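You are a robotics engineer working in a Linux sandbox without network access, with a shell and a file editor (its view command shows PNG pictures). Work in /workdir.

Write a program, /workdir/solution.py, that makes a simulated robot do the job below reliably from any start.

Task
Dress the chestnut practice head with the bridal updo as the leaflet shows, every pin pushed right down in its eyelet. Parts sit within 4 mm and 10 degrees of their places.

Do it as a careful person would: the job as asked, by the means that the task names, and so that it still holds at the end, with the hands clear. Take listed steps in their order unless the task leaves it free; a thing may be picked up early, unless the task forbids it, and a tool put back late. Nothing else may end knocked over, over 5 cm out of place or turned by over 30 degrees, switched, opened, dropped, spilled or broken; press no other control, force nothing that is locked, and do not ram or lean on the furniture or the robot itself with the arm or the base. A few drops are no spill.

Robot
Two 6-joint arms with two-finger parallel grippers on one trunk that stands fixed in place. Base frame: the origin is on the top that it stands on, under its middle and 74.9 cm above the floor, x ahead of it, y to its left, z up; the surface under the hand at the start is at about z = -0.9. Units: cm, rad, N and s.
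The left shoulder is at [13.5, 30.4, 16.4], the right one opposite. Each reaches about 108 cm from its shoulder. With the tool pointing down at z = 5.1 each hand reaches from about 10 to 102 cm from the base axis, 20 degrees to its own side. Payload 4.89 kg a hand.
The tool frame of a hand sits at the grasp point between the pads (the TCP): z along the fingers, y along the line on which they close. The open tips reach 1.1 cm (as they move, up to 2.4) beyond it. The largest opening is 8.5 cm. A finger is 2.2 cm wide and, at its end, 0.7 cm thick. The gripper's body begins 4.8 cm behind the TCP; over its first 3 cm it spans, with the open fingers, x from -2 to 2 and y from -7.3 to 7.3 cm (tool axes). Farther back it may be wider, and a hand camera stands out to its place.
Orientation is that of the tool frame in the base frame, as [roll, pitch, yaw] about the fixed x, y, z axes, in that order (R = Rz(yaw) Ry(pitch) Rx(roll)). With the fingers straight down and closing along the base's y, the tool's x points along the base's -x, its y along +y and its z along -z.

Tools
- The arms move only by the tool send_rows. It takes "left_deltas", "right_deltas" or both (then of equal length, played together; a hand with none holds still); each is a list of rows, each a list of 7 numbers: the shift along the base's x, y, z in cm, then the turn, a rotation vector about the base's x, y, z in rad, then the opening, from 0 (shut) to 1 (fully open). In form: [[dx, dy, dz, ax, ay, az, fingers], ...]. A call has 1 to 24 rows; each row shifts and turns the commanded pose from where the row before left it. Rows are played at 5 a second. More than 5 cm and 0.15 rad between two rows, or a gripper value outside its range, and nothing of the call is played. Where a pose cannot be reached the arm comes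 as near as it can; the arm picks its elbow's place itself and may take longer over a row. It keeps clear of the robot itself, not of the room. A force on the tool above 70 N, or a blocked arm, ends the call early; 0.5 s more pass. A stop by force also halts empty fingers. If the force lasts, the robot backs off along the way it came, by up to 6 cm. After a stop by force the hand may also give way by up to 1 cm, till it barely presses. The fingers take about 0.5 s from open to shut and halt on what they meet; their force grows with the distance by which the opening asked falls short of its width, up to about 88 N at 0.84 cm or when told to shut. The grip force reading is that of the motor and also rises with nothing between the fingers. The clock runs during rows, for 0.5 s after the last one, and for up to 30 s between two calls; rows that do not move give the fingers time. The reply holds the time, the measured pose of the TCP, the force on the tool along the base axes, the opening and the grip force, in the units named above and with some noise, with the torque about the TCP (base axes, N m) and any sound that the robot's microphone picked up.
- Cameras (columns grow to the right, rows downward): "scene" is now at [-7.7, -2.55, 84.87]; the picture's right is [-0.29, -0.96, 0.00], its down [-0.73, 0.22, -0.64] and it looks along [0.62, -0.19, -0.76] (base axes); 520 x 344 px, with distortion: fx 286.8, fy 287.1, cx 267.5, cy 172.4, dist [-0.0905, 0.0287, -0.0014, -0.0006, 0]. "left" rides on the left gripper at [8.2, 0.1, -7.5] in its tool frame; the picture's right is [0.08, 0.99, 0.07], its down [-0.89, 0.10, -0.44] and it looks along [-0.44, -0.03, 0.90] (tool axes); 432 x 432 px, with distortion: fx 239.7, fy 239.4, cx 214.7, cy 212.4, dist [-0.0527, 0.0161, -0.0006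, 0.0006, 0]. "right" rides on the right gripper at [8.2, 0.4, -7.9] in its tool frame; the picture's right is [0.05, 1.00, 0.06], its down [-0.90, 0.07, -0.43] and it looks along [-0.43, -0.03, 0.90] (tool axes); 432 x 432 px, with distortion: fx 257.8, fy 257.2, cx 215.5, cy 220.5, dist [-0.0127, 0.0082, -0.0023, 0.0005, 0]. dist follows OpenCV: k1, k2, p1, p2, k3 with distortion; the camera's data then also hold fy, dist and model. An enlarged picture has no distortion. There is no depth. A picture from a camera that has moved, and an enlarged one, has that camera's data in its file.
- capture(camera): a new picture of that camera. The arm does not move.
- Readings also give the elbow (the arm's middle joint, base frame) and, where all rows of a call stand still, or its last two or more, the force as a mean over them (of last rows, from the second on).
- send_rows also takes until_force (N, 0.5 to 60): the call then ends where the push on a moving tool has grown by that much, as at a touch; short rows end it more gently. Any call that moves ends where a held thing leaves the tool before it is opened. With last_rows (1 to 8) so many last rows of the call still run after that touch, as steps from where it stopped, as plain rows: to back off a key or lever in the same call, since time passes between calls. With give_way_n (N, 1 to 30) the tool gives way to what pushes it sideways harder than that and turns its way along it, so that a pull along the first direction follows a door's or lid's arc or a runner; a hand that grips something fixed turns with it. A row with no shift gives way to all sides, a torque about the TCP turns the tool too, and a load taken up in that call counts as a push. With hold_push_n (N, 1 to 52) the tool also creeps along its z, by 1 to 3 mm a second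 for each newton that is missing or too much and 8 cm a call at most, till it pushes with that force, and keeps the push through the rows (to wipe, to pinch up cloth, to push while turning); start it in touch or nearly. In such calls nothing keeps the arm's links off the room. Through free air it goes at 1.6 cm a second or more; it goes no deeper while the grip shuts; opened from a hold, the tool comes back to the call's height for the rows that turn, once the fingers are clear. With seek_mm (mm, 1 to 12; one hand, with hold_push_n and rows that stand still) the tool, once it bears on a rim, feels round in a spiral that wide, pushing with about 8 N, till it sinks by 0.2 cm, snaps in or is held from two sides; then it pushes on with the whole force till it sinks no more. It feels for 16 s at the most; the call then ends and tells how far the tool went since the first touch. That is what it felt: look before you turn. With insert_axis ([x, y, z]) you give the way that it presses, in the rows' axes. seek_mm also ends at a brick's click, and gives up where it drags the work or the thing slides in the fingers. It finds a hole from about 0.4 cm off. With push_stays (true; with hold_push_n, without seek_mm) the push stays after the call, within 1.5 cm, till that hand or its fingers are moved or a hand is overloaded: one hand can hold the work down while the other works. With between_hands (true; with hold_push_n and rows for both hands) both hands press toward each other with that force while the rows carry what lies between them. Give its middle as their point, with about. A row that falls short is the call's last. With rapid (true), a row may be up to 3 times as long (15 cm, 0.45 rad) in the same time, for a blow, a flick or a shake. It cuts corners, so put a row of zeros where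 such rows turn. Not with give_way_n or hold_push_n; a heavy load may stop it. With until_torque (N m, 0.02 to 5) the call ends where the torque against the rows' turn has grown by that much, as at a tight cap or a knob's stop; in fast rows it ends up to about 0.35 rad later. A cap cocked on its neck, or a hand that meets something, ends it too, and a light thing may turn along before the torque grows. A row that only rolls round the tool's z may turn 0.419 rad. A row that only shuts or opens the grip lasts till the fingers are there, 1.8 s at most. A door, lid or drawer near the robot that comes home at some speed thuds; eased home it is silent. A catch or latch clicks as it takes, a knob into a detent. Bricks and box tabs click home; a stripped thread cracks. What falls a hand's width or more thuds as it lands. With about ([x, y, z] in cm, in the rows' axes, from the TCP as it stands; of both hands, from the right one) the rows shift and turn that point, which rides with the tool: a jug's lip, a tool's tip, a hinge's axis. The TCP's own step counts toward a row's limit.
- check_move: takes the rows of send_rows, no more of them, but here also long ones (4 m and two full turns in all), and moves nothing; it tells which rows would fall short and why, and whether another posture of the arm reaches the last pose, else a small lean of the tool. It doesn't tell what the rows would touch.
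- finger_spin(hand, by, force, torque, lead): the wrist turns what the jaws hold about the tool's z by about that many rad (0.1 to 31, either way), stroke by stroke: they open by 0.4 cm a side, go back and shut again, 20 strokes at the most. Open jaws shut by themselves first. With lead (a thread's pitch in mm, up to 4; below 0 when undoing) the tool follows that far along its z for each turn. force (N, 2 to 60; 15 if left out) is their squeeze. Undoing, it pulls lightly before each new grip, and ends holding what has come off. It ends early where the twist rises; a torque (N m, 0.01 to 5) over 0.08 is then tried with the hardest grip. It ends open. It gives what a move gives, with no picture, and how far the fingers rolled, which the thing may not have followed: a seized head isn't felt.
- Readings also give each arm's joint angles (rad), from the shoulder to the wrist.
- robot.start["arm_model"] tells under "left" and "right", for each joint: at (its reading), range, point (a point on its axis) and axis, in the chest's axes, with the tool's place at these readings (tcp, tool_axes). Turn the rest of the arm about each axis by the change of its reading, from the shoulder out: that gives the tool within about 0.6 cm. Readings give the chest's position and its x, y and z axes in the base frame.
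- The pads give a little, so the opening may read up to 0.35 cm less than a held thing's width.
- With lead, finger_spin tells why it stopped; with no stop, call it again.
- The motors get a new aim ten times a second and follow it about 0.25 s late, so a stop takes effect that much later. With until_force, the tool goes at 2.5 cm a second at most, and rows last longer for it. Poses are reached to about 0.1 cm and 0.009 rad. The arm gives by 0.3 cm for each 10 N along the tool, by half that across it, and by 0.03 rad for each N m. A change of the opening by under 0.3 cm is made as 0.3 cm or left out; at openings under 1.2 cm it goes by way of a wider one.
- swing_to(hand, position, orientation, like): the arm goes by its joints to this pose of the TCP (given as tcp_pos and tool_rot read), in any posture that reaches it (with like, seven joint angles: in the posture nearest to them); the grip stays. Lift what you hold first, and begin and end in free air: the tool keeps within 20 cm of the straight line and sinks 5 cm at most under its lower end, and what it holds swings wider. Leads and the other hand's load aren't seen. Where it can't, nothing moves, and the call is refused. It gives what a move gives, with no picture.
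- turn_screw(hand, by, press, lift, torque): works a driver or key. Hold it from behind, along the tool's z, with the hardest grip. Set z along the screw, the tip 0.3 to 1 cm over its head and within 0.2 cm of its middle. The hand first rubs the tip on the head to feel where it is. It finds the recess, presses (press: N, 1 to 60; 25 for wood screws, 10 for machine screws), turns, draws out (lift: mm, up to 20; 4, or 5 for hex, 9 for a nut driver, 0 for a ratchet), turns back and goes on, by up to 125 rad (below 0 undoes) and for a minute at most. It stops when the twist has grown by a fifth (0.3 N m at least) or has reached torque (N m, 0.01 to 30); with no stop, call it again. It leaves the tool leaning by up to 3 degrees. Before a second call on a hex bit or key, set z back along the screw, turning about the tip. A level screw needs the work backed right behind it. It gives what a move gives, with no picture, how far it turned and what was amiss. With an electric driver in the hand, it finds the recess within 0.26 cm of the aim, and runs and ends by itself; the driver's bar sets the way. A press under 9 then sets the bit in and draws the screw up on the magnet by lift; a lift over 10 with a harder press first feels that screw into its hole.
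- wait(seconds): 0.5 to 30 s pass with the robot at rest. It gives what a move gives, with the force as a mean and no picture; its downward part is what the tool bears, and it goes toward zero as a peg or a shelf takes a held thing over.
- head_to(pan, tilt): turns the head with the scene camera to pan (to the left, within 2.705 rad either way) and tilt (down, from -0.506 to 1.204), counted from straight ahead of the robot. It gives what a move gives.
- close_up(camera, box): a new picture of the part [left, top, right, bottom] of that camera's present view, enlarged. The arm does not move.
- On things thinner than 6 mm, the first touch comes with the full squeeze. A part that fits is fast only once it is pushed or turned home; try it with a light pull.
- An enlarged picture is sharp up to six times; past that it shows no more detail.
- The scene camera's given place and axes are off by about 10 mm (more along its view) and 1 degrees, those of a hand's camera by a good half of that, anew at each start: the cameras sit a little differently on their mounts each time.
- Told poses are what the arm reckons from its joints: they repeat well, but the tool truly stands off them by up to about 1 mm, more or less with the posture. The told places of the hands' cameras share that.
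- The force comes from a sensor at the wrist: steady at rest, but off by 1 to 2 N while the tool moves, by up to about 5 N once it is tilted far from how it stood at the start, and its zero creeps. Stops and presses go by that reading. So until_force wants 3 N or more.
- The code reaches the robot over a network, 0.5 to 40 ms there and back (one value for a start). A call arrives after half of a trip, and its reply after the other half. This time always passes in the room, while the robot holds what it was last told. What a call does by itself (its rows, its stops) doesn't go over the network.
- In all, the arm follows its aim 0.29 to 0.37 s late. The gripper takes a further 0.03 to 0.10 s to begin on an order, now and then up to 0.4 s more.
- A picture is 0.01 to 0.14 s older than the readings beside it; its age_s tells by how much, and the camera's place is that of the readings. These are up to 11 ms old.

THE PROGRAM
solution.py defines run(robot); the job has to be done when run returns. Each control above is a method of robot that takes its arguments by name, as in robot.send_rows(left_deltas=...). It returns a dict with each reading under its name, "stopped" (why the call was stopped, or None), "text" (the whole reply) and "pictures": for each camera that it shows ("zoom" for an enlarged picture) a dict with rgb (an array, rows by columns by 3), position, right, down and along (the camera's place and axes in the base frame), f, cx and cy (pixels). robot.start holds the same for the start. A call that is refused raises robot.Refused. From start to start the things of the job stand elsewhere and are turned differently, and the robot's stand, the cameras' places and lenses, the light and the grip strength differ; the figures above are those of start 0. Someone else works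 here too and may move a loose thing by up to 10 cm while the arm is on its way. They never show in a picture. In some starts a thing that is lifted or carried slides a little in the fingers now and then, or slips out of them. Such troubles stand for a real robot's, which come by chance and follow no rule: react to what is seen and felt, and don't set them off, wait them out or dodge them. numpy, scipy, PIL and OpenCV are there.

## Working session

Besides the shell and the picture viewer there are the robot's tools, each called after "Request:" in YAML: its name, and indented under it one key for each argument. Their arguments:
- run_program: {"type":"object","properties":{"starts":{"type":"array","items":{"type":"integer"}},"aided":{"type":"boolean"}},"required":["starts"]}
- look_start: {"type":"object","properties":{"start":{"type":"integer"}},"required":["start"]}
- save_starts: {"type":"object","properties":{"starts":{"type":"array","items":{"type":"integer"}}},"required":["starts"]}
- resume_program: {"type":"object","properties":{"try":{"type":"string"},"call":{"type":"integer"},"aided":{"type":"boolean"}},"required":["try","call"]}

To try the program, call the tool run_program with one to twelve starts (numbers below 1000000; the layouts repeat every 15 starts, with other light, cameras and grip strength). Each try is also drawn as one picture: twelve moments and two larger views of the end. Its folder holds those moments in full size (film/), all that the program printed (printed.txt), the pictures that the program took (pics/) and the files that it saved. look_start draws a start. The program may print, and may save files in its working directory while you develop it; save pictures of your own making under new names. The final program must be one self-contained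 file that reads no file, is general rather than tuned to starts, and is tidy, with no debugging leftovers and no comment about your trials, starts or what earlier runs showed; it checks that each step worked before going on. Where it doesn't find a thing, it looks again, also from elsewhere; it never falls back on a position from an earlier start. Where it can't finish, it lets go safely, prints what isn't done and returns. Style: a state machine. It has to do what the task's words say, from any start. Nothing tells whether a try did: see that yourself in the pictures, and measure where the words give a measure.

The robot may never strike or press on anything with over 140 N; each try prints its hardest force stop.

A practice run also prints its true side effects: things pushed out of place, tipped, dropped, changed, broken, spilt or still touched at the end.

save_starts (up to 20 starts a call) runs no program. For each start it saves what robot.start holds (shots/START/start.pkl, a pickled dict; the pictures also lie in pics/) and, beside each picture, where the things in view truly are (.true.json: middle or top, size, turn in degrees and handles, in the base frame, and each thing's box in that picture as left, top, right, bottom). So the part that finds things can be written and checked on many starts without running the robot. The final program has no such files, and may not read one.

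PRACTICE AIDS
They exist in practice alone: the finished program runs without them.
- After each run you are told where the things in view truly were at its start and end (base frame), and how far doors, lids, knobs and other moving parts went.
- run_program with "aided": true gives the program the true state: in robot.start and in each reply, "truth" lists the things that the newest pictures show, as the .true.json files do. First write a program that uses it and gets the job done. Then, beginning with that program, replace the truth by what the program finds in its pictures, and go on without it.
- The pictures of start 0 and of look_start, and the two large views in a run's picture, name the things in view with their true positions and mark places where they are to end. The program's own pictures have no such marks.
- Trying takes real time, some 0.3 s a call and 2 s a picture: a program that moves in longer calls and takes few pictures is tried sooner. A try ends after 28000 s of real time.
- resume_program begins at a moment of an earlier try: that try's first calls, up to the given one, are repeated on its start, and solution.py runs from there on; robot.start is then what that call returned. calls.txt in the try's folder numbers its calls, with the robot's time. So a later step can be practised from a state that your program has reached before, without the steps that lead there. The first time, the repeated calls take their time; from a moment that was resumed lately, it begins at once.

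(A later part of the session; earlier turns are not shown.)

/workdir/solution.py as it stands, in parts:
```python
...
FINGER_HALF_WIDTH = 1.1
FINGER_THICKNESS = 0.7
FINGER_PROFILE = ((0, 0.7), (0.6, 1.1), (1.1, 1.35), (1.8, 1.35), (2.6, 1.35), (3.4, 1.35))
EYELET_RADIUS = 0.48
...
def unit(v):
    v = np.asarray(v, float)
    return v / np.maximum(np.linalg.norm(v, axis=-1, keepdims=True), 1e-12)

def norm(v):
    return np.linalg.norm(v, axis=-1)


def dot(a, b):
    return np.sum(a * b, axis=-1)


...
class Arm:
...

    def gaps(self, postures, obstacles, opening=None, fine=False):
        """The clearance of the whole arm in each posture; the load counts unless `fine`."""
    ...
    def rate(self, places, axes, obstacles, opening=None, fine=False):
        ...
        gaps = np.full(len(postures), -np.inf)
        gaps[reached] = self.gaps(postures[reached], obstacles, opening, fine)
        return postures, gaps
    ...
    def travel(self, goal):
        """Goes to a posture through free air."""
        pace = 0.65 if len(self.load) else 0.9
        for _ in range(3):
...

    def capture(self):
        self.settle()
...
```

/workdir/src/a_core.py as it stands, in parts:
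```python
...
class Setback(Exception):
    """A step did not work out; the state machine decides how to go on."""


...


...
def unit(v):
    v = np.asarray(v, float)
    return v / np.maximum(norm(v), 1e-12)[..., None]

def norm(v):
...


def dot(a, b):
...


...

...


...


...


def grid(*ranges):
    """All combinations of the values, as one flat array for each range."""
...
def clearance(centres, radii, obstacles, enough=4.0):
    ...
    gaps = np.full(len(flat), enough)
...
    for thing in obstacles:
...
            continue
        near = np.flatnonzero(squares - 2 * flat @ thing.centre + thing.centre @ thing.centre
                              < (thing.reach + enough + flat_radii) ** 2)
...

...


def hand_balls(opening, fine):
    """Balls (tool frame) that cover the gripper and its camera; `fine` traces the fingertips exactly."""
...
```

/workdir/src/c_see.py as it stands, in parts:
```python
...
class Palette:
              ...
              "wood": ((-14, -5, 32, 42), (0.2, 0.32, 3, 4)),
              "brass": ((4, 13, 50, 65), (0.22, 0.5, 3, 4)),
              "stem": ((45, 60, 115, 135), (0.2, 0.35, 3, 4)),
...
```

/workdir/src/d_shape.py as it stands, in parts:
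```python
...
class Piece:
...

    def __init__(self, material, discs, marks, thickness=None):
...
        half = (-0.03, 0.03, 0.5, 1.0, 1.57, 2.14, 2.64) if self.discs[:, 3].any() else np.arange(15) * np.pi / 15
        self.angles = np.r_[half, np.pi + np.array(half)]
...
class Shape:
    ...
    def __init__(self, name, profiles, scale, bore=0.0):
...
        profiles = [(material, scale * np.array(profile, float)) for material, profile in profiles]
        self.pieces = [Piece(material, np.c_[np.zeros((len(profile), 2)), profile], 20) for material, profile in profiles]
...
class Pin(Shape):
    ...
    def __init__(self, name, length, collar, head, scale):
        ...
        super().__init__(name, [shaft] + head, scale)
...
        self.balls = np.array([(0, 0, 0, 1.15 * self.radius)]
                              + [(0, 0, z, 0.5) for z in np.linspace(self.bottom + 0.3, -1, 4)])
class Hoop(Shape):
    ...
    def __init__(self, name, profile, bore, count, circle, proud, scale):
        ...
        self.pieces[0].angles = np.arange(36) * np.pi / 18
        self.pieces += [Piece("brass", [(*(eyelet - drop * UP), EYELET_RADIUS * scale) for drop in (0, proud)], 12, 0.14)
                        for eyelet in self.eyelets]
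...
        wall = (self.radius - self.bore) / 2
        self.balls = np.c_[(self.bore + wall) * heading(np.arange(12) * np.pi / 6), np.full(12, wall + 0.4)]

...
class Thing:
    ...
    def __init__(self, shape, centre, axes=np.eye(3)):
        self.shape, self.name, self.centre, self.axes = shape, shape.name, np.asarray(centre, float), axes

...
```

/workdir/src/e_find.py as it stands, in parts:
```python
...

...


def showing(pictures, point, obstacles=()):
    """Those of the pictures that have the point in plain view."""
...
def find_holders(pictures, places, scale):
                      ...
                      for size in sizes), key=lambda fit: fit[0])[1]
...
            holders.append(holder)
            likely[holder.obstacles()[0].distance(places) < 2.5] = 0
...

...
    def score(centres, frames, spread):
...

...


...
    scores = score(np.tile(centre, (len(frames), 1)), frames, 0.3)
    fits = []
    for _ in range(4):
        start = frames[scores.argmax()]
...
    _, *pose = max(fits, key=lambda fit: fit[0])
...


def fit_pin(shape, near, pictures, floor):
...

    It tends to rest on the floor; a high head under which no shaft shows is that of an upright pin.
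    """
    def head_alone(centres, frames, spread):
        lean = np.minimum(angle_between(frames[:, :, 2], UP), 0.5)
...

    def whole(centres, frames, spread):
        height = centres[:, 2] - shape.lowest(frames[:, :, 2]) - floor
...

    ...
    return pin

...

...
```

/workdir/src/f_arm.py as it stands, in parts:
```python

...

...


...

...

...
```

View /workdir/tmp/a.png

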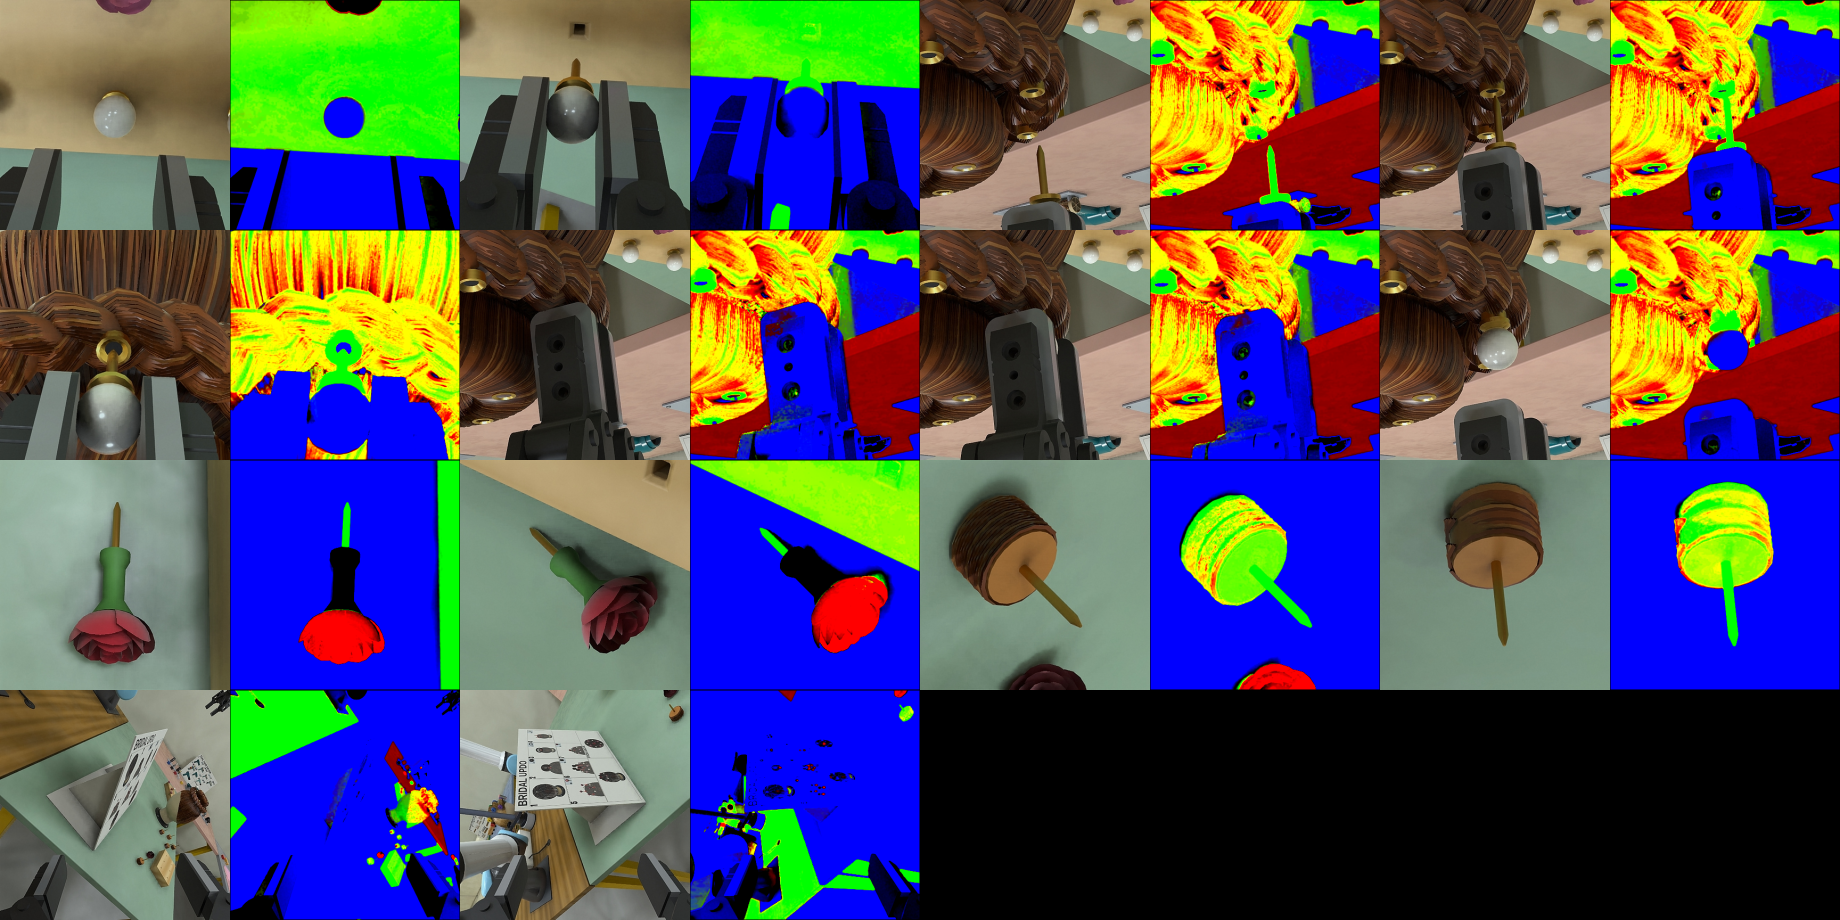

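```bash
cd /workdir && python3 - <<'E'
import pickle,collections
L=pickle.load(open('layouts.pkl','rb'))
T=collections.defaultdict(list)
for k,v in L.items():
    for t in (v if isinstance(v,list) else v.values() if isinstance(v,dict) else v):
        if isinstance(t,dict) and 'pin' in t['name'] and 'holder' not in t['name']: T[t['name']].append(t['tilt'])
        if k==4 and isinstance(t,dict): T['size'].append((t['name'],tuple(t['size'])))
for k,v in T.items(): print(k,sorted(collections.Counter(v).items()))

s=open('src/c_see.py').read()
s=s.replace('"brass": ((0, 8, 50, 65)','"brass": ((4, 13, 50, 65)')
open('src/c_see.py','w').write(s)

s=open('src/a_core.py').read()
s=s.replace('''    """A step did not work out; the state machine decides how to go on."""
''','''    """A step did not work out; the state machine decides how to go on."""


class Mislaid(Setback):
    """A thing is not where it was thought to be."""
''')
s=s.replace('''    for thing in obstacles:
        near = np.flatnonzero''','''    low, high = (f(np.ascontiguousarray(flat.T), 1, initial=edge) for f, edge in ((np.min, 1e3), (np.max, -1e3)))
    for thing in obstacles:
        if norm(np.clip(thing.centre, low, high) - thing.centre) > thing.reach + enough + radii.max():
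            continue
        near = np.flatnonzero''')
s=s.replace('''def grid(''','''def frame_along(axis):
    """Axes whose z is the given one and whose y is level."""
    level, third = across(axis)
    return np.stack([-third, level, axis], 1)


def upright(axes):
    """The axes after the least turn that makes their z point up."""
    return turn(np.cross(axes[:, 2], UP), angle_between(axes[:, 2], UP)) @ axes


def turn_between(first, second):
    return Rotation.from_matrix(second @ first.T).as_rotvec()


def grid(''')
s=s.replace('''def hand_balls(''','''def finger_corners(opening, side, spare):
    """Points (tool frame) that span one finger, with some to spare."""
    return np.array([(x, side * (opening / 2 + y), tip_reach(opening) + spare - z)
                     for z, thick in FINGER_PROFILE + ((6.0, 2.4),) for y in (-spare, thick + spare)
                     for x in (-FINGER_HALF_WIDTH - spare, FINGER_HALF_WIDTH + spare)])


def hand_balls(''')
s=s.replace('FINGER_THICKNESS = 0.7\n','')
s=s.replace('''    return np.linalg.norm(v, axis=-1)


def dot(a, b):
    return np.sum(a * b, axis=-1)
''','''    return np.sqrt(dot(v, v))


def dot(a, b):
    return np.einsum("...i,...i->...", a, b)
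''').replace("np.maximum(np.linalg.norm(v, axis=-1, keepdims=True), 1e-12)","np.maximum(norm(v), 1e-12)[..., None]")
open('src/a_core.py','w').write(s)

s=open('src/d_shape.py').read()
s=s.replace('''marks=16, weight=1.0):
        self.material, self.discs, self.marks, self.weight = material, np.array(discs, float), marks, weight
        self.thickness = self.discs[:, 3].max() or np.inf
''','''marks, thickness=None):
        self.material, self.discs, self.marks, self.weight = material, np.array(discs, float), marks, 1.0
        self.thickness = thickness or self.discs[:, 3].max() or np.inf
''').replace('for drop in (0, proud)], 10)','for drop in (0, proud)], 12, 0.14)')
s=s.replace('''        self.collar, self.material = -collar * scale, head[-1][0]
''','''        self.collar, self.material, self.bulk = -collar * scale, head[-1][0], self.pieces[-1:]
''').replace('''        wall = (self.radius - self.bore) / 2
''','''        self.bulk = self.pieces[:1]
        wall = (self.radius - self.bore) / 2
''').replace("        self.name = name\n        profiles","        self.name, self.scale = name, scale\n        profiles")
s=s.replace("self.centre, self.axes = shape, shape.name, np.asarray(centre, float), axes","self.centre, self.axes = shape, shape.name, np.asarray(centre, float), axes")
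open('src/d_shape.py','w').write(s)

s=open('src/e_find.py').read()
a=s.index('def in_sight'); b=s.index('def showing')
s=s[:a]+'''def in_sight(eyes, points, obstacles, start=0.7):
    """The least gap between the obstacles and each line of sight, from `start` cm off its point."""
    shares = np.geomspace(0.025, 1, 22) - 0.025
    steps = start + (norm(eyes - points)[:, None] - start) * shares
    return clearance(points[..., None, :] + unit(eyes - points)[:, None] * steps[..., None], shares, obstacles, 1.0)


'''+s[b:]
s=s.replace('''        if holder.share(views, holder.shape.pieces, 0.4) > 0.5:
''','''        if holder.share(views, holder.shape.pieces, 0.4) > 0.5 and all(norm(holder.centre - h.centre) > 6 for h in holders):
''')
a=s.index('def fit_pin('); b=s.index('def head_likeness')
s=s[:a]+'''def refit(thing, pieces, pictures, shifts, turns):
    """The thing, moved a little so that these pieces of it fit the pictures."""
    def score(centres, frames, spread):
        return outline_scores(pieces, centres, frames, pictures, spread) - 0.2 * norm(centres - thing.centre) ** 2

    return Thing(thing.shape, *climb(score, thing.centre, thing.axes, shifts, turns, np.geomspace(0.4, 0.06, 12), 120)[1:])


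def swing_pin(shape, centre, score, ways):
    """The best pose of a pin whose head is near the centre and whose axis is near one of the ways."""
    frames = frames_along(ways)
    scores = score(np.tile(centre, (len(frames), 1)), frames, 0.3)
    fits = []
    for _ in range(4):
        start = frames[scores.argmax()]
        scores[angle_between(ways, start[:, 2]) < 0.3 * np.ptp(ways, axis=0).min()] = -np.inf
        fits.append(climb(score, centre, start, 0.15, 0.12, (0.3, 0.25, 0.2, 0.2, 0.15), 80))
    _, *pose = max(fits, key=lambda fit: fit[0])
    return Thing(shape, *climb(score, *pose, 0.1, 0.06, np.geomspace(0.2, 0.05, 9))[1:])


def fit_pin(shape, near, pictures, floor):
    """The loose pin that fits the pictures best with its head near the given place.

    It tends to rest on the floor; a high head under which no shaft shows is that of an upright pin.
    """
    def head_alone(centres, frames, spread):
        lean = np.minimum(angle_between(frames[:, :, 2], UP), 0.5)
        return outline_scores(shape.bulk, centres, frames, pictures, spread) - lean

    def whole(centres, frames, spread):
        height = centres[:, 2] - shape.lowest(frames[:, :, 2]) - floor
        return (outline_scores(shape.pieces, centres, frames, pictures, spread, doubt=0.3)
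                - 3 * np.maximum(-height - 0.25, 0) - 1.5 * np.clip(height - 0.25, 0, 0.5))

    _, centre, _ = climb(head_alone, near, np.eye(3), 0.35, 1.5, (0.5, 0.5, 0.4, 0.3, 0.3), 80)
    pin = swing_pin(shape, centre, whole, all_ways(700))
    if pin.share(pictures, shape.pieces[:1]) < 0.4 and centre[2] + shape.bottom > floor - 0.6:
        pin = Thing(shape, *climb(head_alone, centre, np.eye(3), 0.15, 0.2, np.geomspace(0.3, 0.06, 10))[1:])
    return pin


def fit_held_pin(expected, pictures):
    """The pin between the fingers, which may have slid or swung from where it is expected."""
    def score(centres, frames, spread):
        return (outline_scores(shape.pieces[:-1], centres, frames, pictures, spread, doubt=0.3)
                + 0.4 * outline_scores(shape.bulk, centres, frames, pictures, spread, doubt=0.3)
                - norm(centres - expected.centre) ** 2 - 0.5 * angle_between(frames[:, :, 2], expected.axis))

    shape, ways = expected.shape, all_ways(3000)
    pin = swing_pin(shape, expected.centre, score, ways[angle_between(ways, expected.axis) < 1.1])
    swing = turn(np.cross(expected.axis, pin.axis), angle_between(expected.axis, pin.axis))
    return Thing(shape, pin.centre, swing @ expected.axes)


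'''+s[b:]
open('src/e_find.py','w').write(s)

s=open('src/f_arm.py').read()
a=s.index('    def gaps(self'); b=s.index('    def rate(')
s=s[:a]+'''    def fingers(self):
        """The fingers as obstacles to a view."""
        middles = [(0, side * (self.opening / 2 + 0.6), tip_reach(self.opening) - 3) for side in (-1, 1)]
        return [Box(self.place + self.axes @ middle, self.axes, (2 * FINGER_HALF_WIDTH, 1.2, 6)) for middle in middles]

    def gaps(self, postures, obstacles, opening=None):
        """The arm's clearance in each posture: roughly with its load, or to the fingertips at a given opening."""
        if opening is None:
            centres, radii = hand_balls(self.opening, False)
            centres, radii, enough = np.vstack([centres, self.load[:, :3]]), np.r_[radii, self.load[:, 3]], 4.0
        else:
            centres, radii = hand_balls(opening, True)
            radii, enough = radii + 0.3 * (radii > 0), 1.2
        links, link_radii = self.linkage.balls(postures)
        gaps = clearance(links, link_radii + (0 if opening is None else 0.6), obstacles, enough)
        gaps[self.linkage.folded(postures)] = -9.0
        free = np.flatnonzero(gaps > -3)
        places, axes = self.linkage.pose(postures[free])
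        hand = places[:, None] + centres @ axes.transpose(0, 2, 1)
        gaps[free] = np.minimum(gaps[free], clearance(hand, radii, obstacles, enough))
        return gaps

'''+s[b:]
s=s.replace('opening=None, fine=False):','opening=None):').replace('obstacles, opening, fine)','obstacles, opening)')
s=s.replace('''        """Goes to a posture through free air."""
        pace''','''        """Goes to a posture through free air; the other arm makes room if it has to."""
        if self.gaps(goal[None], self.partner.body())[0] < 1.5:
            self.partner.park()
        pace''')
a=s.index('    def slide(self'); b=s.index('    def set_grip')
s=s[:a]+'''    def go_to(self, place, axes):
        self.travel(self.linkage.solve(place, axes)[0])

    def park(self):
        self.travel(np.array([0.9 * np.sign(self.linkage.base[1]), -0.1, 1.45, 1.35, 0, 0]))

    def slide(self, place, axes=None, step=0.5, until_force=5.0):
        """Goes straight to a pose, `step` cm a row. Returns whether it got there without meeting that force."""
        shift = place - self.place
        rotation = np.zeros(3) if axes is None else turn_between(self.axes, axes)
        count = int(max(norm(shift) / step, norm(rotation) / 0.06)) + 1
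        self._play([self._row(shift / count, rotation / count)] * count, until_force=until_force)
        return not self.stopped

'''+s[b:]
s=s.replace('''        self._play([self._row()])

''','''        self._play([self._row()])

    def grips(self):
        """Whether something keeps the fingers apart."""
        return self.opening > self.grip + 0.15

''')
a=s.index('    def capture(self'); b=s.index('    def close_up(self')
s=s[:a]+'''    def mask_fingers(self, picture):
        for side in (-1, 1):
            picture.mask(self.place + finger_corners(self.opening, side, 0.1) @ self.axes.T)

    def enlarge(self, box):
        self.settle()
        reply = self.robot.close_up(camera=self.hand, box=[int(round(v)) for v in box])
        picture = Picture(reply["pictures"]["zoom"], self.fix, self.palette)
        self.mask_fingers(picture)
        self.partner.mask_fingers(picture)
        return picture

'''+s[b:]
s=s.replace('''    def settle(self):''','''    def best_view(self, points, blockers, elevations, distances, earlier=()):
        """The posture that best shows the points from another side than the earlier pictures, and its flaw."""
        target = points.mean(0)
        sights = np.tile(sights_round(elevations, 16), (len(distances), 1))
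        distances = np.repeat(distances, len(sights) // len(distances))
        eyes = target - sights * distances[:, None]
        flaws = np.mean([ramp(in_sight(eyes, point, blockers), 0.45, -0.1) for point in points], 0)
        for picture in earlier:
            apart = norm(np.cross(sights, unit(target - picture.place)))
            flaws = flaws + 0.8 * ramp(apart, 0.75, 0.2) ** 2
        keep = np.argsort(flaws + 1e-3 * norm(eyes - self.linkage.base))[:70]
        postures, index = self.viewpoints(target, sights[keep], distances[keep])
        if not len(postures):
            return None, np.inf
        best = np.argmin(self.effort(postures) + (20 * flaws + 0.1 * distances)[keep][index])
        return postures[best], flaws[keep][index[best]]

    def settle(self):''')
s=s.replace('''# ---------------------------------------------------------------- one arm
''','''# ---------------------------------------------------------------- one arm

def sights_round(elevations, count):
    """Lines of sight from all round, looking down by the given angles."""
    bearings, elevations = grid(np.arange(count) * 2 * np.pi / count, elevations)
    return heading(bearings) * np.cos(elevations)[:, None] - UP * np.sin(elevations)[:, None]

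''')
open('src/f_arm.py','w').write(s)
E
cat > src/g_bench.py <<'E'

# ---------------------------------------------------------------- what is known of the work

STEPS = ("bun", "ring") + ("pearl",) * 4 + ("blossom",) * 4 + ("curl",) * 5 + ("rose",)
HEAD_HEIGHT = 23.05


class Bench:
    """The table, the head, and the things on them. `top` is the top of the head's stub."""

    def __init__(self, foot, direction):
        self.direction = direction
        self.fittings, self.loose, self.worn = [], [], []
        table = turn(UP, direction)
        self.unseen = [Box(foot + table @ [-33, -34, 14], table, [26, 56, 30]), Cylinder(foot, foot + 26 * UP, 10, 3),
                       Box([75, 0, 8], np.eye(3), [84, 160, 17])]
        self.set_head(foot + 22 * UP, 1.0)

    def set_head(self, top, scale):
        """The head and all the parts share one scale."""
        self.top, self.scale, self.kit = top, scale, kit(scale)
        self.head, self.floor = Thing(self.kit["head"], top), top[2] - HEAD_HEIGHT * scale

    def things(self, without=None):
        return [thing for thing in [self.head] + self.fittings + self.loose + self.worn if thing is not without]

    def obstacles(self, without=None):
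        table = Box([60, 0, self.floor - 10], np.eye(3), [300, 300, 20])
        return [table] + self.unseen + [obstacle for thing in self.things(without) for obstacle in thing.obstacles()]

    def at(self, offsets):
        """Places from the middle of the head's foot: away from the robot, to the left and up."""
        return np.r_[self.top[:2], self.floor] + np.asarray(offsets, float) @ turn(UP, self.direction).T

    def area(self, step, ahead=(-36, 16), left=(-58, 58)):
        return self.at(np.stack(grid(np.arange(*ahead, step), np.arange(*left, step), 0), 1))

    def room(self, points, without=None, enough=4.0):
        """How far the points are from the things on the table."""
        return clearance(points[:, None], np.zeros(1), self.obstacles(without)[1:], enough)

    # -- taking stock

    def wanted(self):
        return STEPS[len(self.worn):]

    def missing(self):
        names = [thing.name for thing in self.loose]
        return [name for name in dict.fromkeys(self.wanted()) if names.count(name) < self.wanted().count(name)]

    def take_stock(self, pictures):
        """Finds everything on the table anew."""
        leaflet = find_leaflet(pictures, self.area(2, (-44, -20), (-46, -16)), self.direction)
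        if leaflet is None:
            raise Mislaid("the leaflet was not found")
        mask_above(pictures, [leaflet], self.floor + 2.5)
        self.unseen, self.fittings, self.loose = [], [leaflet], []
        places = self.area(1.0)
        for name in {"bun", "ring"} & set(self.wanted()):
            hoop = find_hoop(self.kit[name], pictures, places[self.room(places + UP) > 2])
            self.loose += [hoop] if hoop else []
        self.fittings += find_holders(pictures, places[self.room(places + UP) > 1.2], self.scale)
        for name in ("rose", "blossom", "curl", "pearl"):
            if name in self.wanted():
                self._find_pins(self.kit[name], pictures, self.wanted().count(name))

    def _find_pins(self, shape, pictures, count):
        places = self.area(0.55)
        points = [places + UP]
        for holder in self.fittings[1:]:
            near = places[holder.obstacles()[0].distance(places) < 2]
            points += [near + z * UP for z in np.arange(1.7, 4.4 * self.scale - shape.collar, 0.7)]
        points = np.vstack(points)
        obstacles = self.obstacles()[1:]
        heads = find_pin_heads(shape, pictures, points[self.room(points, enough=1.0) > 0.3], obstacles)
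        if shape.name == "rose":
            stems = 2 * self.scale * all_ways(150)
            heads.sort(key=lambda head: -head[1] - 2 * fused(pictures, "stem", head[0] + stems).max())
        for near, likeness in heads:
            if count and likeness > 0.2 and self.room(near[None])[0] > 0.3:
                views = sorted(showing(pictures, near, obstacles), key=lambda picture: picture.depth(near))[:5]
                pin = fit_pin(shape, near, views, self.floor)
                if pin.share(views, shape.bulk, 0.3) > 0.4:
                    self.loose.append(pin)
                    count -= 1

    # -- where the parts belong

    def seats(self):
        """The free places of the next part, as things in their final poses, and how far it sinks into them."""
        name, scale = self.wanted()[0], self.scale
        shape = self.kit[name]
        if name in ("bun", "ring"):
            below, depth = (0.7, 2.4) if name == "bun" else (2.2, 4.25)
            return [Thing(shape, self.top - below * scale * UP, turn(UP, self.direction + np.pi / 2))], depth * scale
        eyelets = self.top[None]
        if name != "rose":
            hoop = self.worn[0 if name == "curl" else 1]
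            eyelets = hoop.centre + hoop.shape.eyelets @ hoop.axes.T
        if name in ("pearl", "blossom"):
            square = np.abs(wrap(bearing(eyelets - self.top) - self.direction, np.pi / 2)) < np.pi / 8
            eyelets = eyelets[square == (name == "pearl")]
        seats = [Thing(shape, eyelet - shape.collar * UP) for eyelet in eyelets]
        return ([seat for seat in seats if all(norm(seat.centre - pin.centre) > 1.5 for pin in self.worn[2:])],
                shape.collar - shape.bottom)
E
cat > src/g_plan.py <<'E'


# ---------------------------------------------------------------- planning how to take and leave a thing

class Hold:
    """A way to hold a thing: the tool's pose in the thing's frame, and the width between the pads.

    `plays` are the amounts by which the fingers may be opened beyond that width, the roomiest first.
    """

    def __init__(self, place, axes, width, plays, cost=0.0):
        self.place, self.axes, self.width, self.plays, self.cost = place, axes, width, plays, cost

    @classmethod
    def by_tips(cls, tips, axes, width, plays, cost):
        return cls(tips - tip_reach(width) * axes[:, 2], axes, width, plays, cost)

    def carried(self, shape, arm):
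        """Where the thing is while this arm holds it so."""
        axes = arm.axes @ self.axes.T
        return Thing(shape, arm.place - axes @ self.place, axes)

    def as_seen(self, thing, arm):
        """This hold, corrected by where the held thing was seen."""
        return Hold((arm.place - thing.centre) @ thing.axes, thing.axes.T @ arm.axes, arm.opening, self.plays)

    def load(self, shape):
        """Balls (tool frame) that cover the held thing."""
        return np.c_[(shape.balls[:, :3] - self.place) @ self.axes, shape.balls[:, 3]]


def slanted(degrees):
    """The tool's axes, turned from straight down about the line on which the fingers close."""
    return turn([0, 1, 0], np.radians(degrees)) @ TOOL_DOWN


def head_holds(pin):
    """Holds by the two sides of a pin's head, at any slant, and with the head nearer to the pads' edges if need be."""
    pads = ((0, 0.7, 0), (0, 0.35, 0.5), (-0.6, 0.7, 0.6), (0.6, 0.7, 0.6), (-0.6, 0.35, 1.1), (0.6, 0.35, 1.1))
    return [Hold.by_tips(slanted(slant) @ [aside, 0, depth], slanted(slant), 2 * pin.radius, (1.2, 0.6),
                         cost + (slant / 50) ** 2)
            for slant in range(-160, 161, 10) for aside, depth, cost in pads]


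def end_holds(pin, floor):
    """Holds by the two ends of a lying pin, for one that has no room at its sides."""
    axes, along = frame_along(pin.axis), unit(pin.axis * [1, 1, 0])
    ends = np.percentile((pin.surface() - pin.centre) @ along, [0, 100])
    level = np.stack([np.cross(along, UP), along, UP], 1)
    holds = []
    for slant, aside, flip in itertools.product(range(-40, 41, 10), (0, -0.4, 0.4, -0.75, 0.75), (0, np.pi)):
        tool = level @ slanted(slant) @ turn(UP, flip)
        height = floor + 0.15 + FINGER_HALF_WIDTH * abs(tool[2, 0]) - pin.centre[2]
        holds.append(Hold.by_tips(level @ [aside, ends.mean(), height] @ axes, axes.T @ tool, np.ptp(ends), (1.2, 0.6),
                                  12 + abs(aside) + abs(slant) / 10))
    return holds


def wall_holds(hoop):
    """Holds by a hoop's wall, with the wrist leaning outward so that the inner finger stays high."""
    lean, radius, depth, width, play = (0.49, 2.55, 1.9, 4.36, 0.5) if hoop.name == "bun" else (0.52, 5.85, 1.1, 2.6, 1.0)
    tips = np.array([0, radius * hoop.scale, hoop.top - depth * hoop.scale])
    return [Hold.by_tips(tips, turn([1, 0, 0], -lean) @ slanted(slant) @ turn(UP, flip), width * hoop.scale, (play,),
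                         abs(slant) / 5)
            for slant in (0, -12, 12) for flip in (0, np.pi)]


def pressing_holds(pin):
    """Ways to set the shut fingertips on a pin's head."""
    return [Hold.by_tips(pin.top * UP + slanted(slant) @ [np.sign(slant), 0, 0], slanted(slant), 0, (0,), abs(slant) / 25)
            for slant in (0, -20, 20, -32, 32, -45, 45)]


class Poses:
    """Poses that a thing may be left in or taken from, each with a cost and the height that it is lowered from."""

    def __init__(self, centres, frames, costs, heights):
        self.frames = frames
        self.centres = np.broadcast_to(centres, (len(frames), 3))
        self.costs, self.heights = np.broadcast_to(costs, len(frames)), np.broadcast_to(heights, len(frames))

    @classmethod
    def of(cls, thing, count):
        """A round thing as it lies, turned about its axis in so many ways."""
        return cls(thing.centre, frame_along(thing.axis) @ turn(UP, np.arange(count) * 2 * np.pi / count), 0, 5.0)

    @classmethod
    def into(cls, seats, depth, axes=np.eye(3), spin_cost=0.0):
        """In or partly in one of the seats: far enough for the part to find the rest of the way when let go."""
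        shape = seats[0].shape
        if isinstance(shape, Hoop):
            axes, spins, shorts = seats[0].axes, np.arange(0, 6.28, shape.pitch), np.arange(0.15, 0.65 * depth, 0.2)
        else:
            spins, shorts = wrap(np.arange(20) * np.pi / 10), np.linspace(0.1, depth - 0.95, 4)
        seat, spin, short = grid(np.arange(len(seats)), spins, shorts)
        centres = np.array([seat.centre for seat in seats])[seat] + short[:, None] * UP
        return cls(centres, turn(UP, spin) @ axes, 3 * (short / depth) + spin_cost * np.abs(spin), depth - short + 3.0)

    def tools(self, holds):
        """The tool's places and axes for every hold (first index) and pose."""
        places, axes = np.array([hold.place for hold in holds]), np.array([hold.axes for hold in holds])
        return self.centres + np.einsum("pij,hj->hpi", self.frames, places), self.frames @ axes[:, None]


class Stance:
    """Where the tool takes or leaves a thing, and its straight ways from there with and without the thing."""

    def __init__(self, hold, place, axes, opening, centre, cost, empty_way, loaded_way):
        self.hold, self.place, self.axes, self.opening, self.centre = hold, place, axes, opening, centre
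        self.cost, self.empty_way, self.loaded_way = cost, empty_way, loaded_way


def awkwardness(arm, places, axes, obstacles, opening):
    """A cost for each tool pose that grows near obstacles and the joints' ends; infinite where it won't do."""
    costs = np.full(places.shape[:-1], np.inf)
    downward = axes[..., 2, 2] < -0.15
    postures, gaps = arm.rate(places[downward], axes[downward], obstacles, opening)
    slack = np.minimum(postures - Linkage.LOW, Linkage.HIGH - postures)
    costs[downward] = np.where(gaps > 0.1, 3 * np.sum(ramp(slack, 0.35, 0) ** 2, -1) + 2 * ramp(gaps, 0.5, 0.1) ** 2
                               + 0.1 * arm.effort(postures), np.inf)
    return costs


def hold_costs(arm, holds, poses, obstacles, plays):
    """The cost of each play, hold and pose."""
    places, axes = poses.tools(holds)
    return np.array([awkwardness(arm, places, axes, obstacles, holds[0].width + play) + 1.5 * tighter + poses.costs
                     for tighter, play in enumerate(plays)])


def free_way(arm, place, axes, ways, obstacles, opening, load=None):
    """The first of the straight ways from a tool pose on which neither arm nor load comes too near anything."""
    for way in ways:
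        places = place + np.array([0, 0.1, 0.25, 0.45, 0.7, 1.0])[:, None] * way
        postures, gaps = arm.rate(places[1:], np.tile(axes, (5, 1, 1)), obstacles, opening)
        if gaps.min() < 0.08 or np.ptp(postures, axis=0).max() > 1:
            continue
        if load is not None:
            gaps = clearance(places[:, None] + load[:, :3] @ axes.T, load[:, 3], obstacles[1:])
            if gaps.min() < min(gaps[0], 0.2) - 0.15:
                continue
        return way
    return None


def best_stance(arm, hold, shape, poses, obstacles, taking=False):
    """The cheapest stance for this hold among the poses, or None."""
    plays = hold.plays if taking else hold.plays[-1:]
    costs = hold_costs(arm, [hold], poses, obstacles, plays)[:, 0]
    (places,), (tools,) = poses.tools([hold])
    for play, pose in zip(*np.unravel_index(np.argsort(costs, axis=None)[:min(12, np.isfinite(costs).sum())], costs.shape)):
        place, axes, opening, height = places[pose], tools[pose], hold.width + plays[play], poses.heights[pose]
        rise, back = unit(UP - axes[2, 1] * axes[:, 1]), -axes[:, 2]
        empty_way = free_way(arm, place, axes, height * np.array([rise, back]), obstacles, opening)
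        if empty_way is None:
            continue
        stuck_in = isinstance(shape, Pin) and poses.frames[pose][2, 2] > 0.97
        lifts = [UP, unit(UP + back), back] if taking and not stuck_in else [UP]
        loaded_way = free_way(arm, place, axes, height * np.array(lifts), obstacles, hold.width,
                              hold.load(shape) if len(lifts) > 1 else None)
        if loaded_way is not None:
            return Stance(hold, place, axes, opening, poses.centres[pose], costs[play, pose], empty_way, loaded_way)
    return None


class Move:
    """How one arm takes a thing and where it leaves it."""

    def __init__(self, arm, take, put):
        self.arm, self.take, self.put = arm, take, put
        self.cost = take.hold.cost + take.cost + put.cost


def plan_move(arms, thing, holds, starts, goals, obstacles):
    """The cheapest move of a thing from one of the starts to one of each arm's goals, or None."""
    options = []
    for arm in arms:
        costs = hold_costs(arm, holds, starts, obstacles, holds[0].plays).min((0, 2))
        options += [(cost + hold.cost, arm, hold) for cost, hold in zip(costs, holds) if np.isfinite(cost)]
    best, ends = None, {}
    for cost, arm, hold in sorted(options, key=lambda option: option[0]):
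        if best and cost > best.cost - 0.6:
            break
        if arm not in ends:
            ends[arm] = goals(arm)
        put = best_stance(arm, hold, thing.shape, ends[arm], obstacles)
        if put and (not best or cost + put.cost < best.cost):
            take = best_stance(arm, hold, thing.shape, starts, obstacles, taking=True)
            if take and (not best or Move(arm, take, put).cost < best.cost):
                best = Move(arm, take, put)
    return best


def resting_poses(arm, thing, bench):
    """Poses on free parts of the table from which this arm can take the thing well."""
    shape, spots = thing.shape, bench.area(3, (-27, 1), (-39, 40))
    room = np.minimum(bench.room(spots + UP, thing, 10), bench.room(spots + 11 * UP, thing, 10)) - shape.radius
    spots, room = spots[room > 2.0], room[room > 2.0]
    spot, yaw = grid(np.arange(len(spots)), np.arange(12) * np.pi / 6)
    if isinstance(shape, Hoop):
        lying, holds = turn(UP, yaw), wall_holds(shape)[:2]
        attitudes, drops = np.eye(3)[None], (0.15,)
    else:
        lying = turn(UP, yaw) @ turn([0, 1, 0], np.pi / 2)
        holds = [Hold.by_tips(np.zeros(3), slanted(-45) @ turn(UP, flip), 2 * shape.radius, (1.2,), 0) for flip in (0, np.pi)]
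        attitudes = np.vstack([turn([0, 1, 0], [0, -0.25, 0.17]) @ turn(UP, flip) for flip in (0, np.pi)])
        drops = (0.15, 0.45, 0.75)
    handy = Poses(spots[spot] + 1.5 * UP, lying, 0, 0)
    costs = (hold_costs(arm, holds, handy, bench.obstacles(thing), (1.2,)).min((0, 1))
             + (0.03 * norm(spots - thing.centre) + 4 * ramp(room, 7, 2))[spot])
    ranks = np.minimum(costs, 8).reshape(-1, 12).mean(1)
    chosen = []
    for index in np.argsort(ranks):
        if len(chosen) < 4 and all(norm(spots[index] - spots[k]) > 8 for k in chosen):
            chosen.append(index)
    pose, attitude, drop = grid(np.flatnonzero(np.isin(spot, chosen) & np.isfinite(costs)), np.arange(len(attitudes)), drops)
    frames = lying[pose] @ attitudes[attitude]
    centres = spots[spot[pose]] + (shape.lowest(frames[:, :, 2]) + drop)[:, None] * UP
    return Poses(centres, frames, costs[pose] + 2 * drop + 2 * np.abs(attitudes[attitude, 0, 2]), 4.0)
E
cat > t4.py <<'E'
from data import *
import sys
from multiprocessing import Pool
np.set_printoptions(precision=1,suppress=True,linewidth=250); cv2.setNumThreads(1)
def one(n):
    d=D(n); sc=pickle.load(open('tmp/big.pkl','rb'))[n][0]
    b=Bench(d.top*[1,1,0],d.yaw); b.set_head(d.top,d.scale); mask_above(d.survey,[b.head],4)
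    t0=time.time(); b.take_stock(d.survey); o=f'{n} stock {time.time()-t0:.1f}s missing {b.missing()}\n'
    class R: start=d.L[0]['rep']
    arms=[Arm(R,h,b.obstacles) for h in HANDS]
    T=0
    while b.wanted():
        nm=b.wanted()[0]; t=min([t for t in b.loose if t.name==nm],key=lambda t:t.axis[2]); t0=time.time()
        seats,depth=b.seats(); H=wall_holds(t.shape) if nm in('bun','ring') else head_holds(t.shape)
        desc=lambda m:f'{m.arm.hand[0]} {m.cost:.1f} sl{np.degrees(np.arccos(-m.take.hold.axes[2,2])):.0f}'
        o+=f' | {nm[:2]}{np.degrees(np.arccos(t.axis[2])):.0f} '
        m=plan_move(arms,t,H,Poses.of(t,36),lambda a:Poses.into(seats,depth),b.obstacles(t))
        if not m:
            m=plan_move(arms,t,H,Poses.of(t,36),lambda a:resting_poses(a,t,b),b.obstacles(t))
            if not m and abs(t.axis[2])<.6: o+='ENDS '; m=plan_move(arms,t,end_holds(t,b.floor),Poses.of(t,1),lambda a:resting_poses(a,t,b),b.obstacles(t))
            if m:
                o+='LAY '+desc(m)+' > '; t.centre,t.axes=m.put.centre,m.put.axes@m.put.hold.axes.T
                t.axes=frame_along(unit(t.axis*[1,1,0])); t.centre=np.r_[t.centre[:2],b.floor+t.shape.radius]
                m=plan_move(arms,t,H,Poses.of(t,36),lambda a:Poses.into(seats,depth),b.obstacles(t))
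        if m:
            s=min(seats,key=lambda s:norm(s.centre-m.put.centre)); o+=desc(m)+f' up{(m.put.centre-s.centre)[2]:.1f}'
        else: s=seats[0]; o+=f'FAIL {t.centre} {t.axis}'
        b.loose.remove(t); b.worn.append(s); T+=time.time()-t0
    return o+f' T={T:.0f}'
for o in Pool(2).imap(one,[int(a) for a in sys.argv[1:]] or STARTS): print(o)
E
OMP_NUM_THREADS=1 OPENBLAS_NUM_THREADS=1 python3 t4.py
```

```text
15 stock 11.0s missing []
 | bu0 FAIL [ 63.3 -26.1   0.8] [0. 0. 1.] | rinan FAIL [66.   6.4  0.3] [0. 0. 1.] | pe0 l 1.5 sl20 up0.1 | pe0 l 2.6 sl40 up0.1 | pe0 l 2.6 sl30 up0.1 | pe0 l 2.8 sl40 up0.1 | bl91 ENDS LAY l 16.3 sl91 > l 3.4 sl40 up0.6 | bl64 l 3.5 sl30 up0.8 | bl2 l 4.5 sl40 up0.1 | bl1 l 4.2 sl40 up0.8 | cu179 LAY r 16.4 sl150 > r 2.9 sl50 up0.1 | cu179 LAY r 11.3 sl130 > r 2.2 sl30 up0.6 | cu178 LAY r 10.1 sl120 > r 3.1 sl40 up1.0 | cu89 ENDS LAY r 14.8 sl89 > r 3.6 sl40 up1.0 | cu87 r 3.6 sl50 up1.0 | ro72 r 4.3 sl70 up0.6 T=5
17 stock 12.3s missing []
 | bunan r 1.6 sl28 up0.1 | ri0 FAIL [57.6 14.5  0.4] [0. 0. 1.] | pe0 l 0.7 sl0 up0.1 | pe0 l 0.7 sl0 up0.1 | pe0 l 1.4 sl10 up0.1 | pe0 l 1.1 sl10 up0.1 | bl9 l 1.2 sl10 up0.1 | bl7 l 1.3 sl10 up0.1 | bl3 l 1.8 sl10 up0.1 | bl3 l 2.5 sl20 up0.1 | cu180 LAY r 12.9 sl160 > r 2.0 sl40 up0.1 | cu179 LAY r 13.8 sl160 > r 2.0 sl40 up0.1 | cu179 LAY r 10.8 sl130 > r 1.9 sl40 up0.1 | cu178 LAY r 8.5 sl120 > r 2.9 sl50 up0.7 | cu91 r 6.9 sl70 up1.9 | ro73 r 3.2 sl50 up0.8 T=5
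18 stock 10.9s missing []
 | bu0 FAIL [ 62.2 -25.8   1.4] [0. 0. 1.] | rinan FAIL [67.  10.2  0.9] [0. 0. 1.] | pe0 l 1.3 sl0 up0.1 | pe0 l 1.3 sl10 up0.1 | pe0 l 2.2 sl20 up0.1 | pe0 l 2.2 sl20 up0.1 | bl85 l 4.9 sl50 up0.8 | bl1 l 2.9 sl20 up0.1 | bl1 l 3.6 sl30 up0.1 | bl1 l 3.6 sl30 up0.3 | cu93 r 3.6 sl50 up0.6 | cu92 r 7.0 sl80 up0.1 | cu92 r 3.7 sl50 up0.6 | cu89 r 3.9 sl40 up1.5 | cu86 LAY r 6.1 sl90 > r 3.7 sl50 up1.1 | ro73 r 2.2 sl30 up0.3 T=4
19 stock 10.8s missing []
 | bu0 r 1.0 sl28 up0.1 | ri0 FAIL [58.7 24.8  0.8] [0. 0. 1.] | pe0 l 1.0 sl0 up0.1 | pe0 l 0.8 sl0 up0.1 | pe0 l 1.2 sl10 up0.1 | pe0 l 1.2 sl10 up0.1 | bl11 l 1.1 sl10 up0.1 | bl4 l 1.2 sl0 up0.1 | bl1 l 1.2 sl10 up0.1 | bl1 l 2.5 sl10 up0.1 | cu179 LAY r 9.4 sl120 > r 2.2 sl50 up0.1 | cu178 LAY r 14.0 sl150 > r 2.2 sl50 up0.1 | cu177 FAIL [96.4  1.1  0.4] [ 0.  0. -1.] | cu177 FAIL [91.1  3.8  0.4] [-0.  0. -1.] | cu177 LAY r 12.2 sl140 > l 3.4 sl50 up1.1 | ro72 r 2.6 sl40 up0.9 T=4
21 stock 11.4s missing []
 | bu0 l 2.3 sl28 up0.1 | ri0 FAIL [60.1 32.5  0.8] [0. 0. 1.] | pe1 l 0.8 sl0 up0.1 | pe0 l 1.1 sl0 up0.1 | pe0 l 1.4 sl10 up0.1 | pe0 l 1.4 sl10 up0.1 | bl8 l 1.4 sl10 up0.1 | bl4 l 1.5 sl0 up0.1 | bl2 l 1.5 sl0 up0.1 | bl2 l 1.9 sl10 up0.1 | cu179 FAIL [101.8 -36.1   0.3] [ 0. -0. -1.] | cu178 LAY r 8.3 sl120 > r 2.1 sl40 up0.1 | cu175 FAIL [86.9  4.6  0.2] [ 0.   0.1 -1. ] | cu92 r 4.6 sl70 up0.7 | cu92 r 6.6 sl60 up1.9 | ro28 r 2.1 sl20 up0.4 T=4
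22 stock 11.1s missing []
 | bu0 FAIL [ 66.1 -14.3   1.4] [0. 0. 1.] | ri0 FAIL [62.  30.4  0.9] [0. 0. 1.] | pe0 l 1.3 sl0 up0.1 | pe0 l 1.4 sl0 up0.1 | pe0 l 1.4 sl0 up0.1 | pe0 l 1.4 sl0 up0.1 | bl66 l 2.9 sl20 up0.1 | bl7 l 2.2 sl10 up0.1 | bl6 l 1.7 sl10 up0.1 | bl0 l 1.4 sl0 up0.1 | cu179 LAY r 10.1 sl120 > r 2.3 sl30 up0.6 | cu177 FAIL [84.2 -4.9  0.5] [ 0.  0. -1.] | cu177 LAY r 15.9 sl150 > r 3.3 sl50 up0.6 | cu172 FAIL [ 80.1 -25.4   0.7] [-0.  -0.1 -1. ] | cu171 LAY r 15.2 sl150 > r 3.9 sl50 up1.0 | ro74 r 6.6 sl70 up0.8 T=4
23 stock 10.9s missing []
 | bu0 r 2.3 sl28 up0.1 | ri0 FAIL [53.7 34.   0.5] [0. 0. 1.] | pe0 l 0.7 sl0 up0.1 | pe0 l 0.6 sl0 up0.1 | pe0 l 0.7 sl0 up0.1 | pe0 l 0.8 sl0 up0.1 | bl89 l 4.1 sl50 up0.7 | bl68 ENDS FAIL [75.9 33.6  0.3] [-0.9 -0.1  0.4] | bl8 l 1.2 sl10 up0.1 | bl1 l 1.2 sl0 up0.1 | cu180 LAY r 10.9 sl120 > r 2.1 sl40 up0.1 | cu95 r 3.3 sl60 up0.1 | cu93 r 6.9 sl70 up1.2 | cu84 l 3.6 sl50 up0.7 | cu83 l 4.4 sl60 up1.2 | ro76 l 2.8 sl40 up0.7 T=3
24 stock 10.4s missing []
 | bu0 FAIL [60.  15.2  1.4] [ 0. -0.  1.] | ri0 FAIL [52.9 37.3  0.8] [-0. -0.  1.] | pe87 l 5.3 sl50 up0.7 | pe0 l 0.8 sl0 up0.1 | pe0 l 0.9 sl0 up0.1 | pe0 l 0.9 sl0 up0.1 | bl5 l 1.5 sl0 up0.1 | bl2 l 1.4 sl0 up0.1 | bl1 l 1.3 sl0 up0.1 | bl0 l 1.4 sl0 up0.1 | cu177 LAY r 11.8 sl130 > r 2.1 sl40 up0.1 | cu177 LAY r 13.4 sl140 > r 2.2 sl50 up0.1 | cu177 LAY r 11.2 sl120 > r 2.4 sl40 up0.1 | cu168 FAIL [92.4 -9.1  0.5] [ 0.2  0.  -1. ] | cu165 LAY r 7.5 sl110 > r 3.6 sl50 up1.2 | ro75 r 3.6 sl60 up1.0 T=5
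25 stock 10.4s missing []
 | bu0 FAIL [52.1 11.5  1.3] [0. 0. 1.] | ri0 FAIL [63.5 29.1  0.7] [0. 0. 1.] | pe1 l 1.3 sl0 up0.1 | pe0 l 1.3 sl0 up0.1 | pe0 l 1.4 sl0 up0.1 | pe0 l 1.4 sl0 up0.1 | bl5 l 2.2 sl0 up0.1 | bl4 l 2.2 sl0 up0.1 | bl3 l 1.9 sl0 up0.1 | bl2 l 2.1 sl0 up0.1 | cu96 r 4.5 sl60 up1.1 | cu92 r 5.2 sl70 up0.6 | cu91 r 4.5 sl60 up1.1 | cu89 LAY r 4.4 sl80 > r 2.5 sl30 up0.6 | cu82 ENDS FAIL [85.2 11.2  0.8] [-0.1  1.   0.1] | ro78 r 3.6 sl30 up0.9 T=4
26 stock 11.0s missing []
 | bu0 r 1.7 sl28 up0.1 | ri0 FAIL [63.3 18.7  1.1] [0. 0. 1.] | pe0 l 0.7 sl0 up0.1 | pe0 l 0.8 sl0 up0.1 | pe0 l 1.3 sl10 up0.1 | pe0 l 1.4 sl20 up0.1 | bl71 l 7.3 sl50 up0.7 | bl4 l 1.3 sl0 up0.1 | bl0 l 1.6 sl10 up0.1 | bl0 l 2.2 sl20 up0.1 | cu178 LAY r 9.7 sl120 > r 2.1 sl50 up0.1 | cu146 LAY r 11.1 sl140 > r 2.0 sl40 up0.1 | cu93 LAY r 7.2 sl90 > r 2.2 sl50 up0.1 | cu85 LAY r 10.0 sl110 > r 3.0 sl50 up0.7 | cu7 r 3.1 sl20 up1.3 | ro74 r 2.5 sl30 up0.1 T=5
27 stock 11.4s missing []
 | bu0 r 2.1 sl28 up0.1 | rinan FAIL [60.6 11.4  1.2] [ 0. -0.  1.] | pe1 l 1.4 sl10 up0.1 | pe0 l 1.3 sl10 up0.1 | pe0 l 2.2 sl30 up0.1 | pe0 l 2.2 sl30 up0.1 | bl179 FAIL [83.2 39.1  0.4] [ 0. -0. -1.] | bl3 l 2.4 sl30 up0.1 | bl0 l 2.6 sl30 up0.1 | bl0 l 3.1 sl30 up0.4 | cu178 LAY r 12.2 sl130 > l 2.4 sl30 up0.1 | cu177 LAY r 9.3 sl120 > r 2.2 sl30 up0.1 | cu177 LAY r 11.1 sl130 > l 2.2 sl40 up0.1 | cu175 LAY r 12.5 sl130 > r 2.9 sl30 up0.7 | cu174 LAY r 13.5 sl150 > r 3.1 sl30 up1.2 | ro72 r 1.9 sl20 up0.4 T=6
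28 stock 11.1s missing []
 | bu0 FAIL [ 74.7 -12.5   1.3] [0. 0. 1.] | ri0 FAIL [52.9 18.7  0.7] [0. 0. 1.] | pe0 l 1.2 sl0 up0.1 | pe0 l 1.2 sl0 up0.1 | pe0 FAIL [ 83.8 -36.8   2.6] [0. 0. 1.] | pe0 l 1.3 sl10 up0.1 | bl4 l 2.0 sl0 up0.1 | bl3 l 2.0 sl0 up0.1 | bl2 l 2.3 sl0 up0.1 | bl0 l 2.8 sl10 up0.1 | cu180 LAY r 16.3 sl150 > r 2.8 sl50 up0.1 | cu178 LAY l 16.4 sl160 > l 2.7 sl40 up0.6 | cu146 LAY r 11.7 sl140 > r 2.7 sl30 up0.6 | cu90 LAY r 5.1 sl90 > r 3.4 sl30 up1.5 | cu88 r 6.8 sl70 up1.5 | ro74 l 6.9 sl70 up0.8 T=5/workdir/t4.py:16: RuntimeWarning: invalid value encountered in arccos
  o+=f' | {nm[:2]}{np.degrees(np.arccos(t.axis[2])):.0f} '
/workdir/t4.py:16: RuntimeWarning: invalid value encountered in arccos
  o+=f' | {nm[:2]}{np.degrees(np.arccos(t.axis[2])):.0f} '
```

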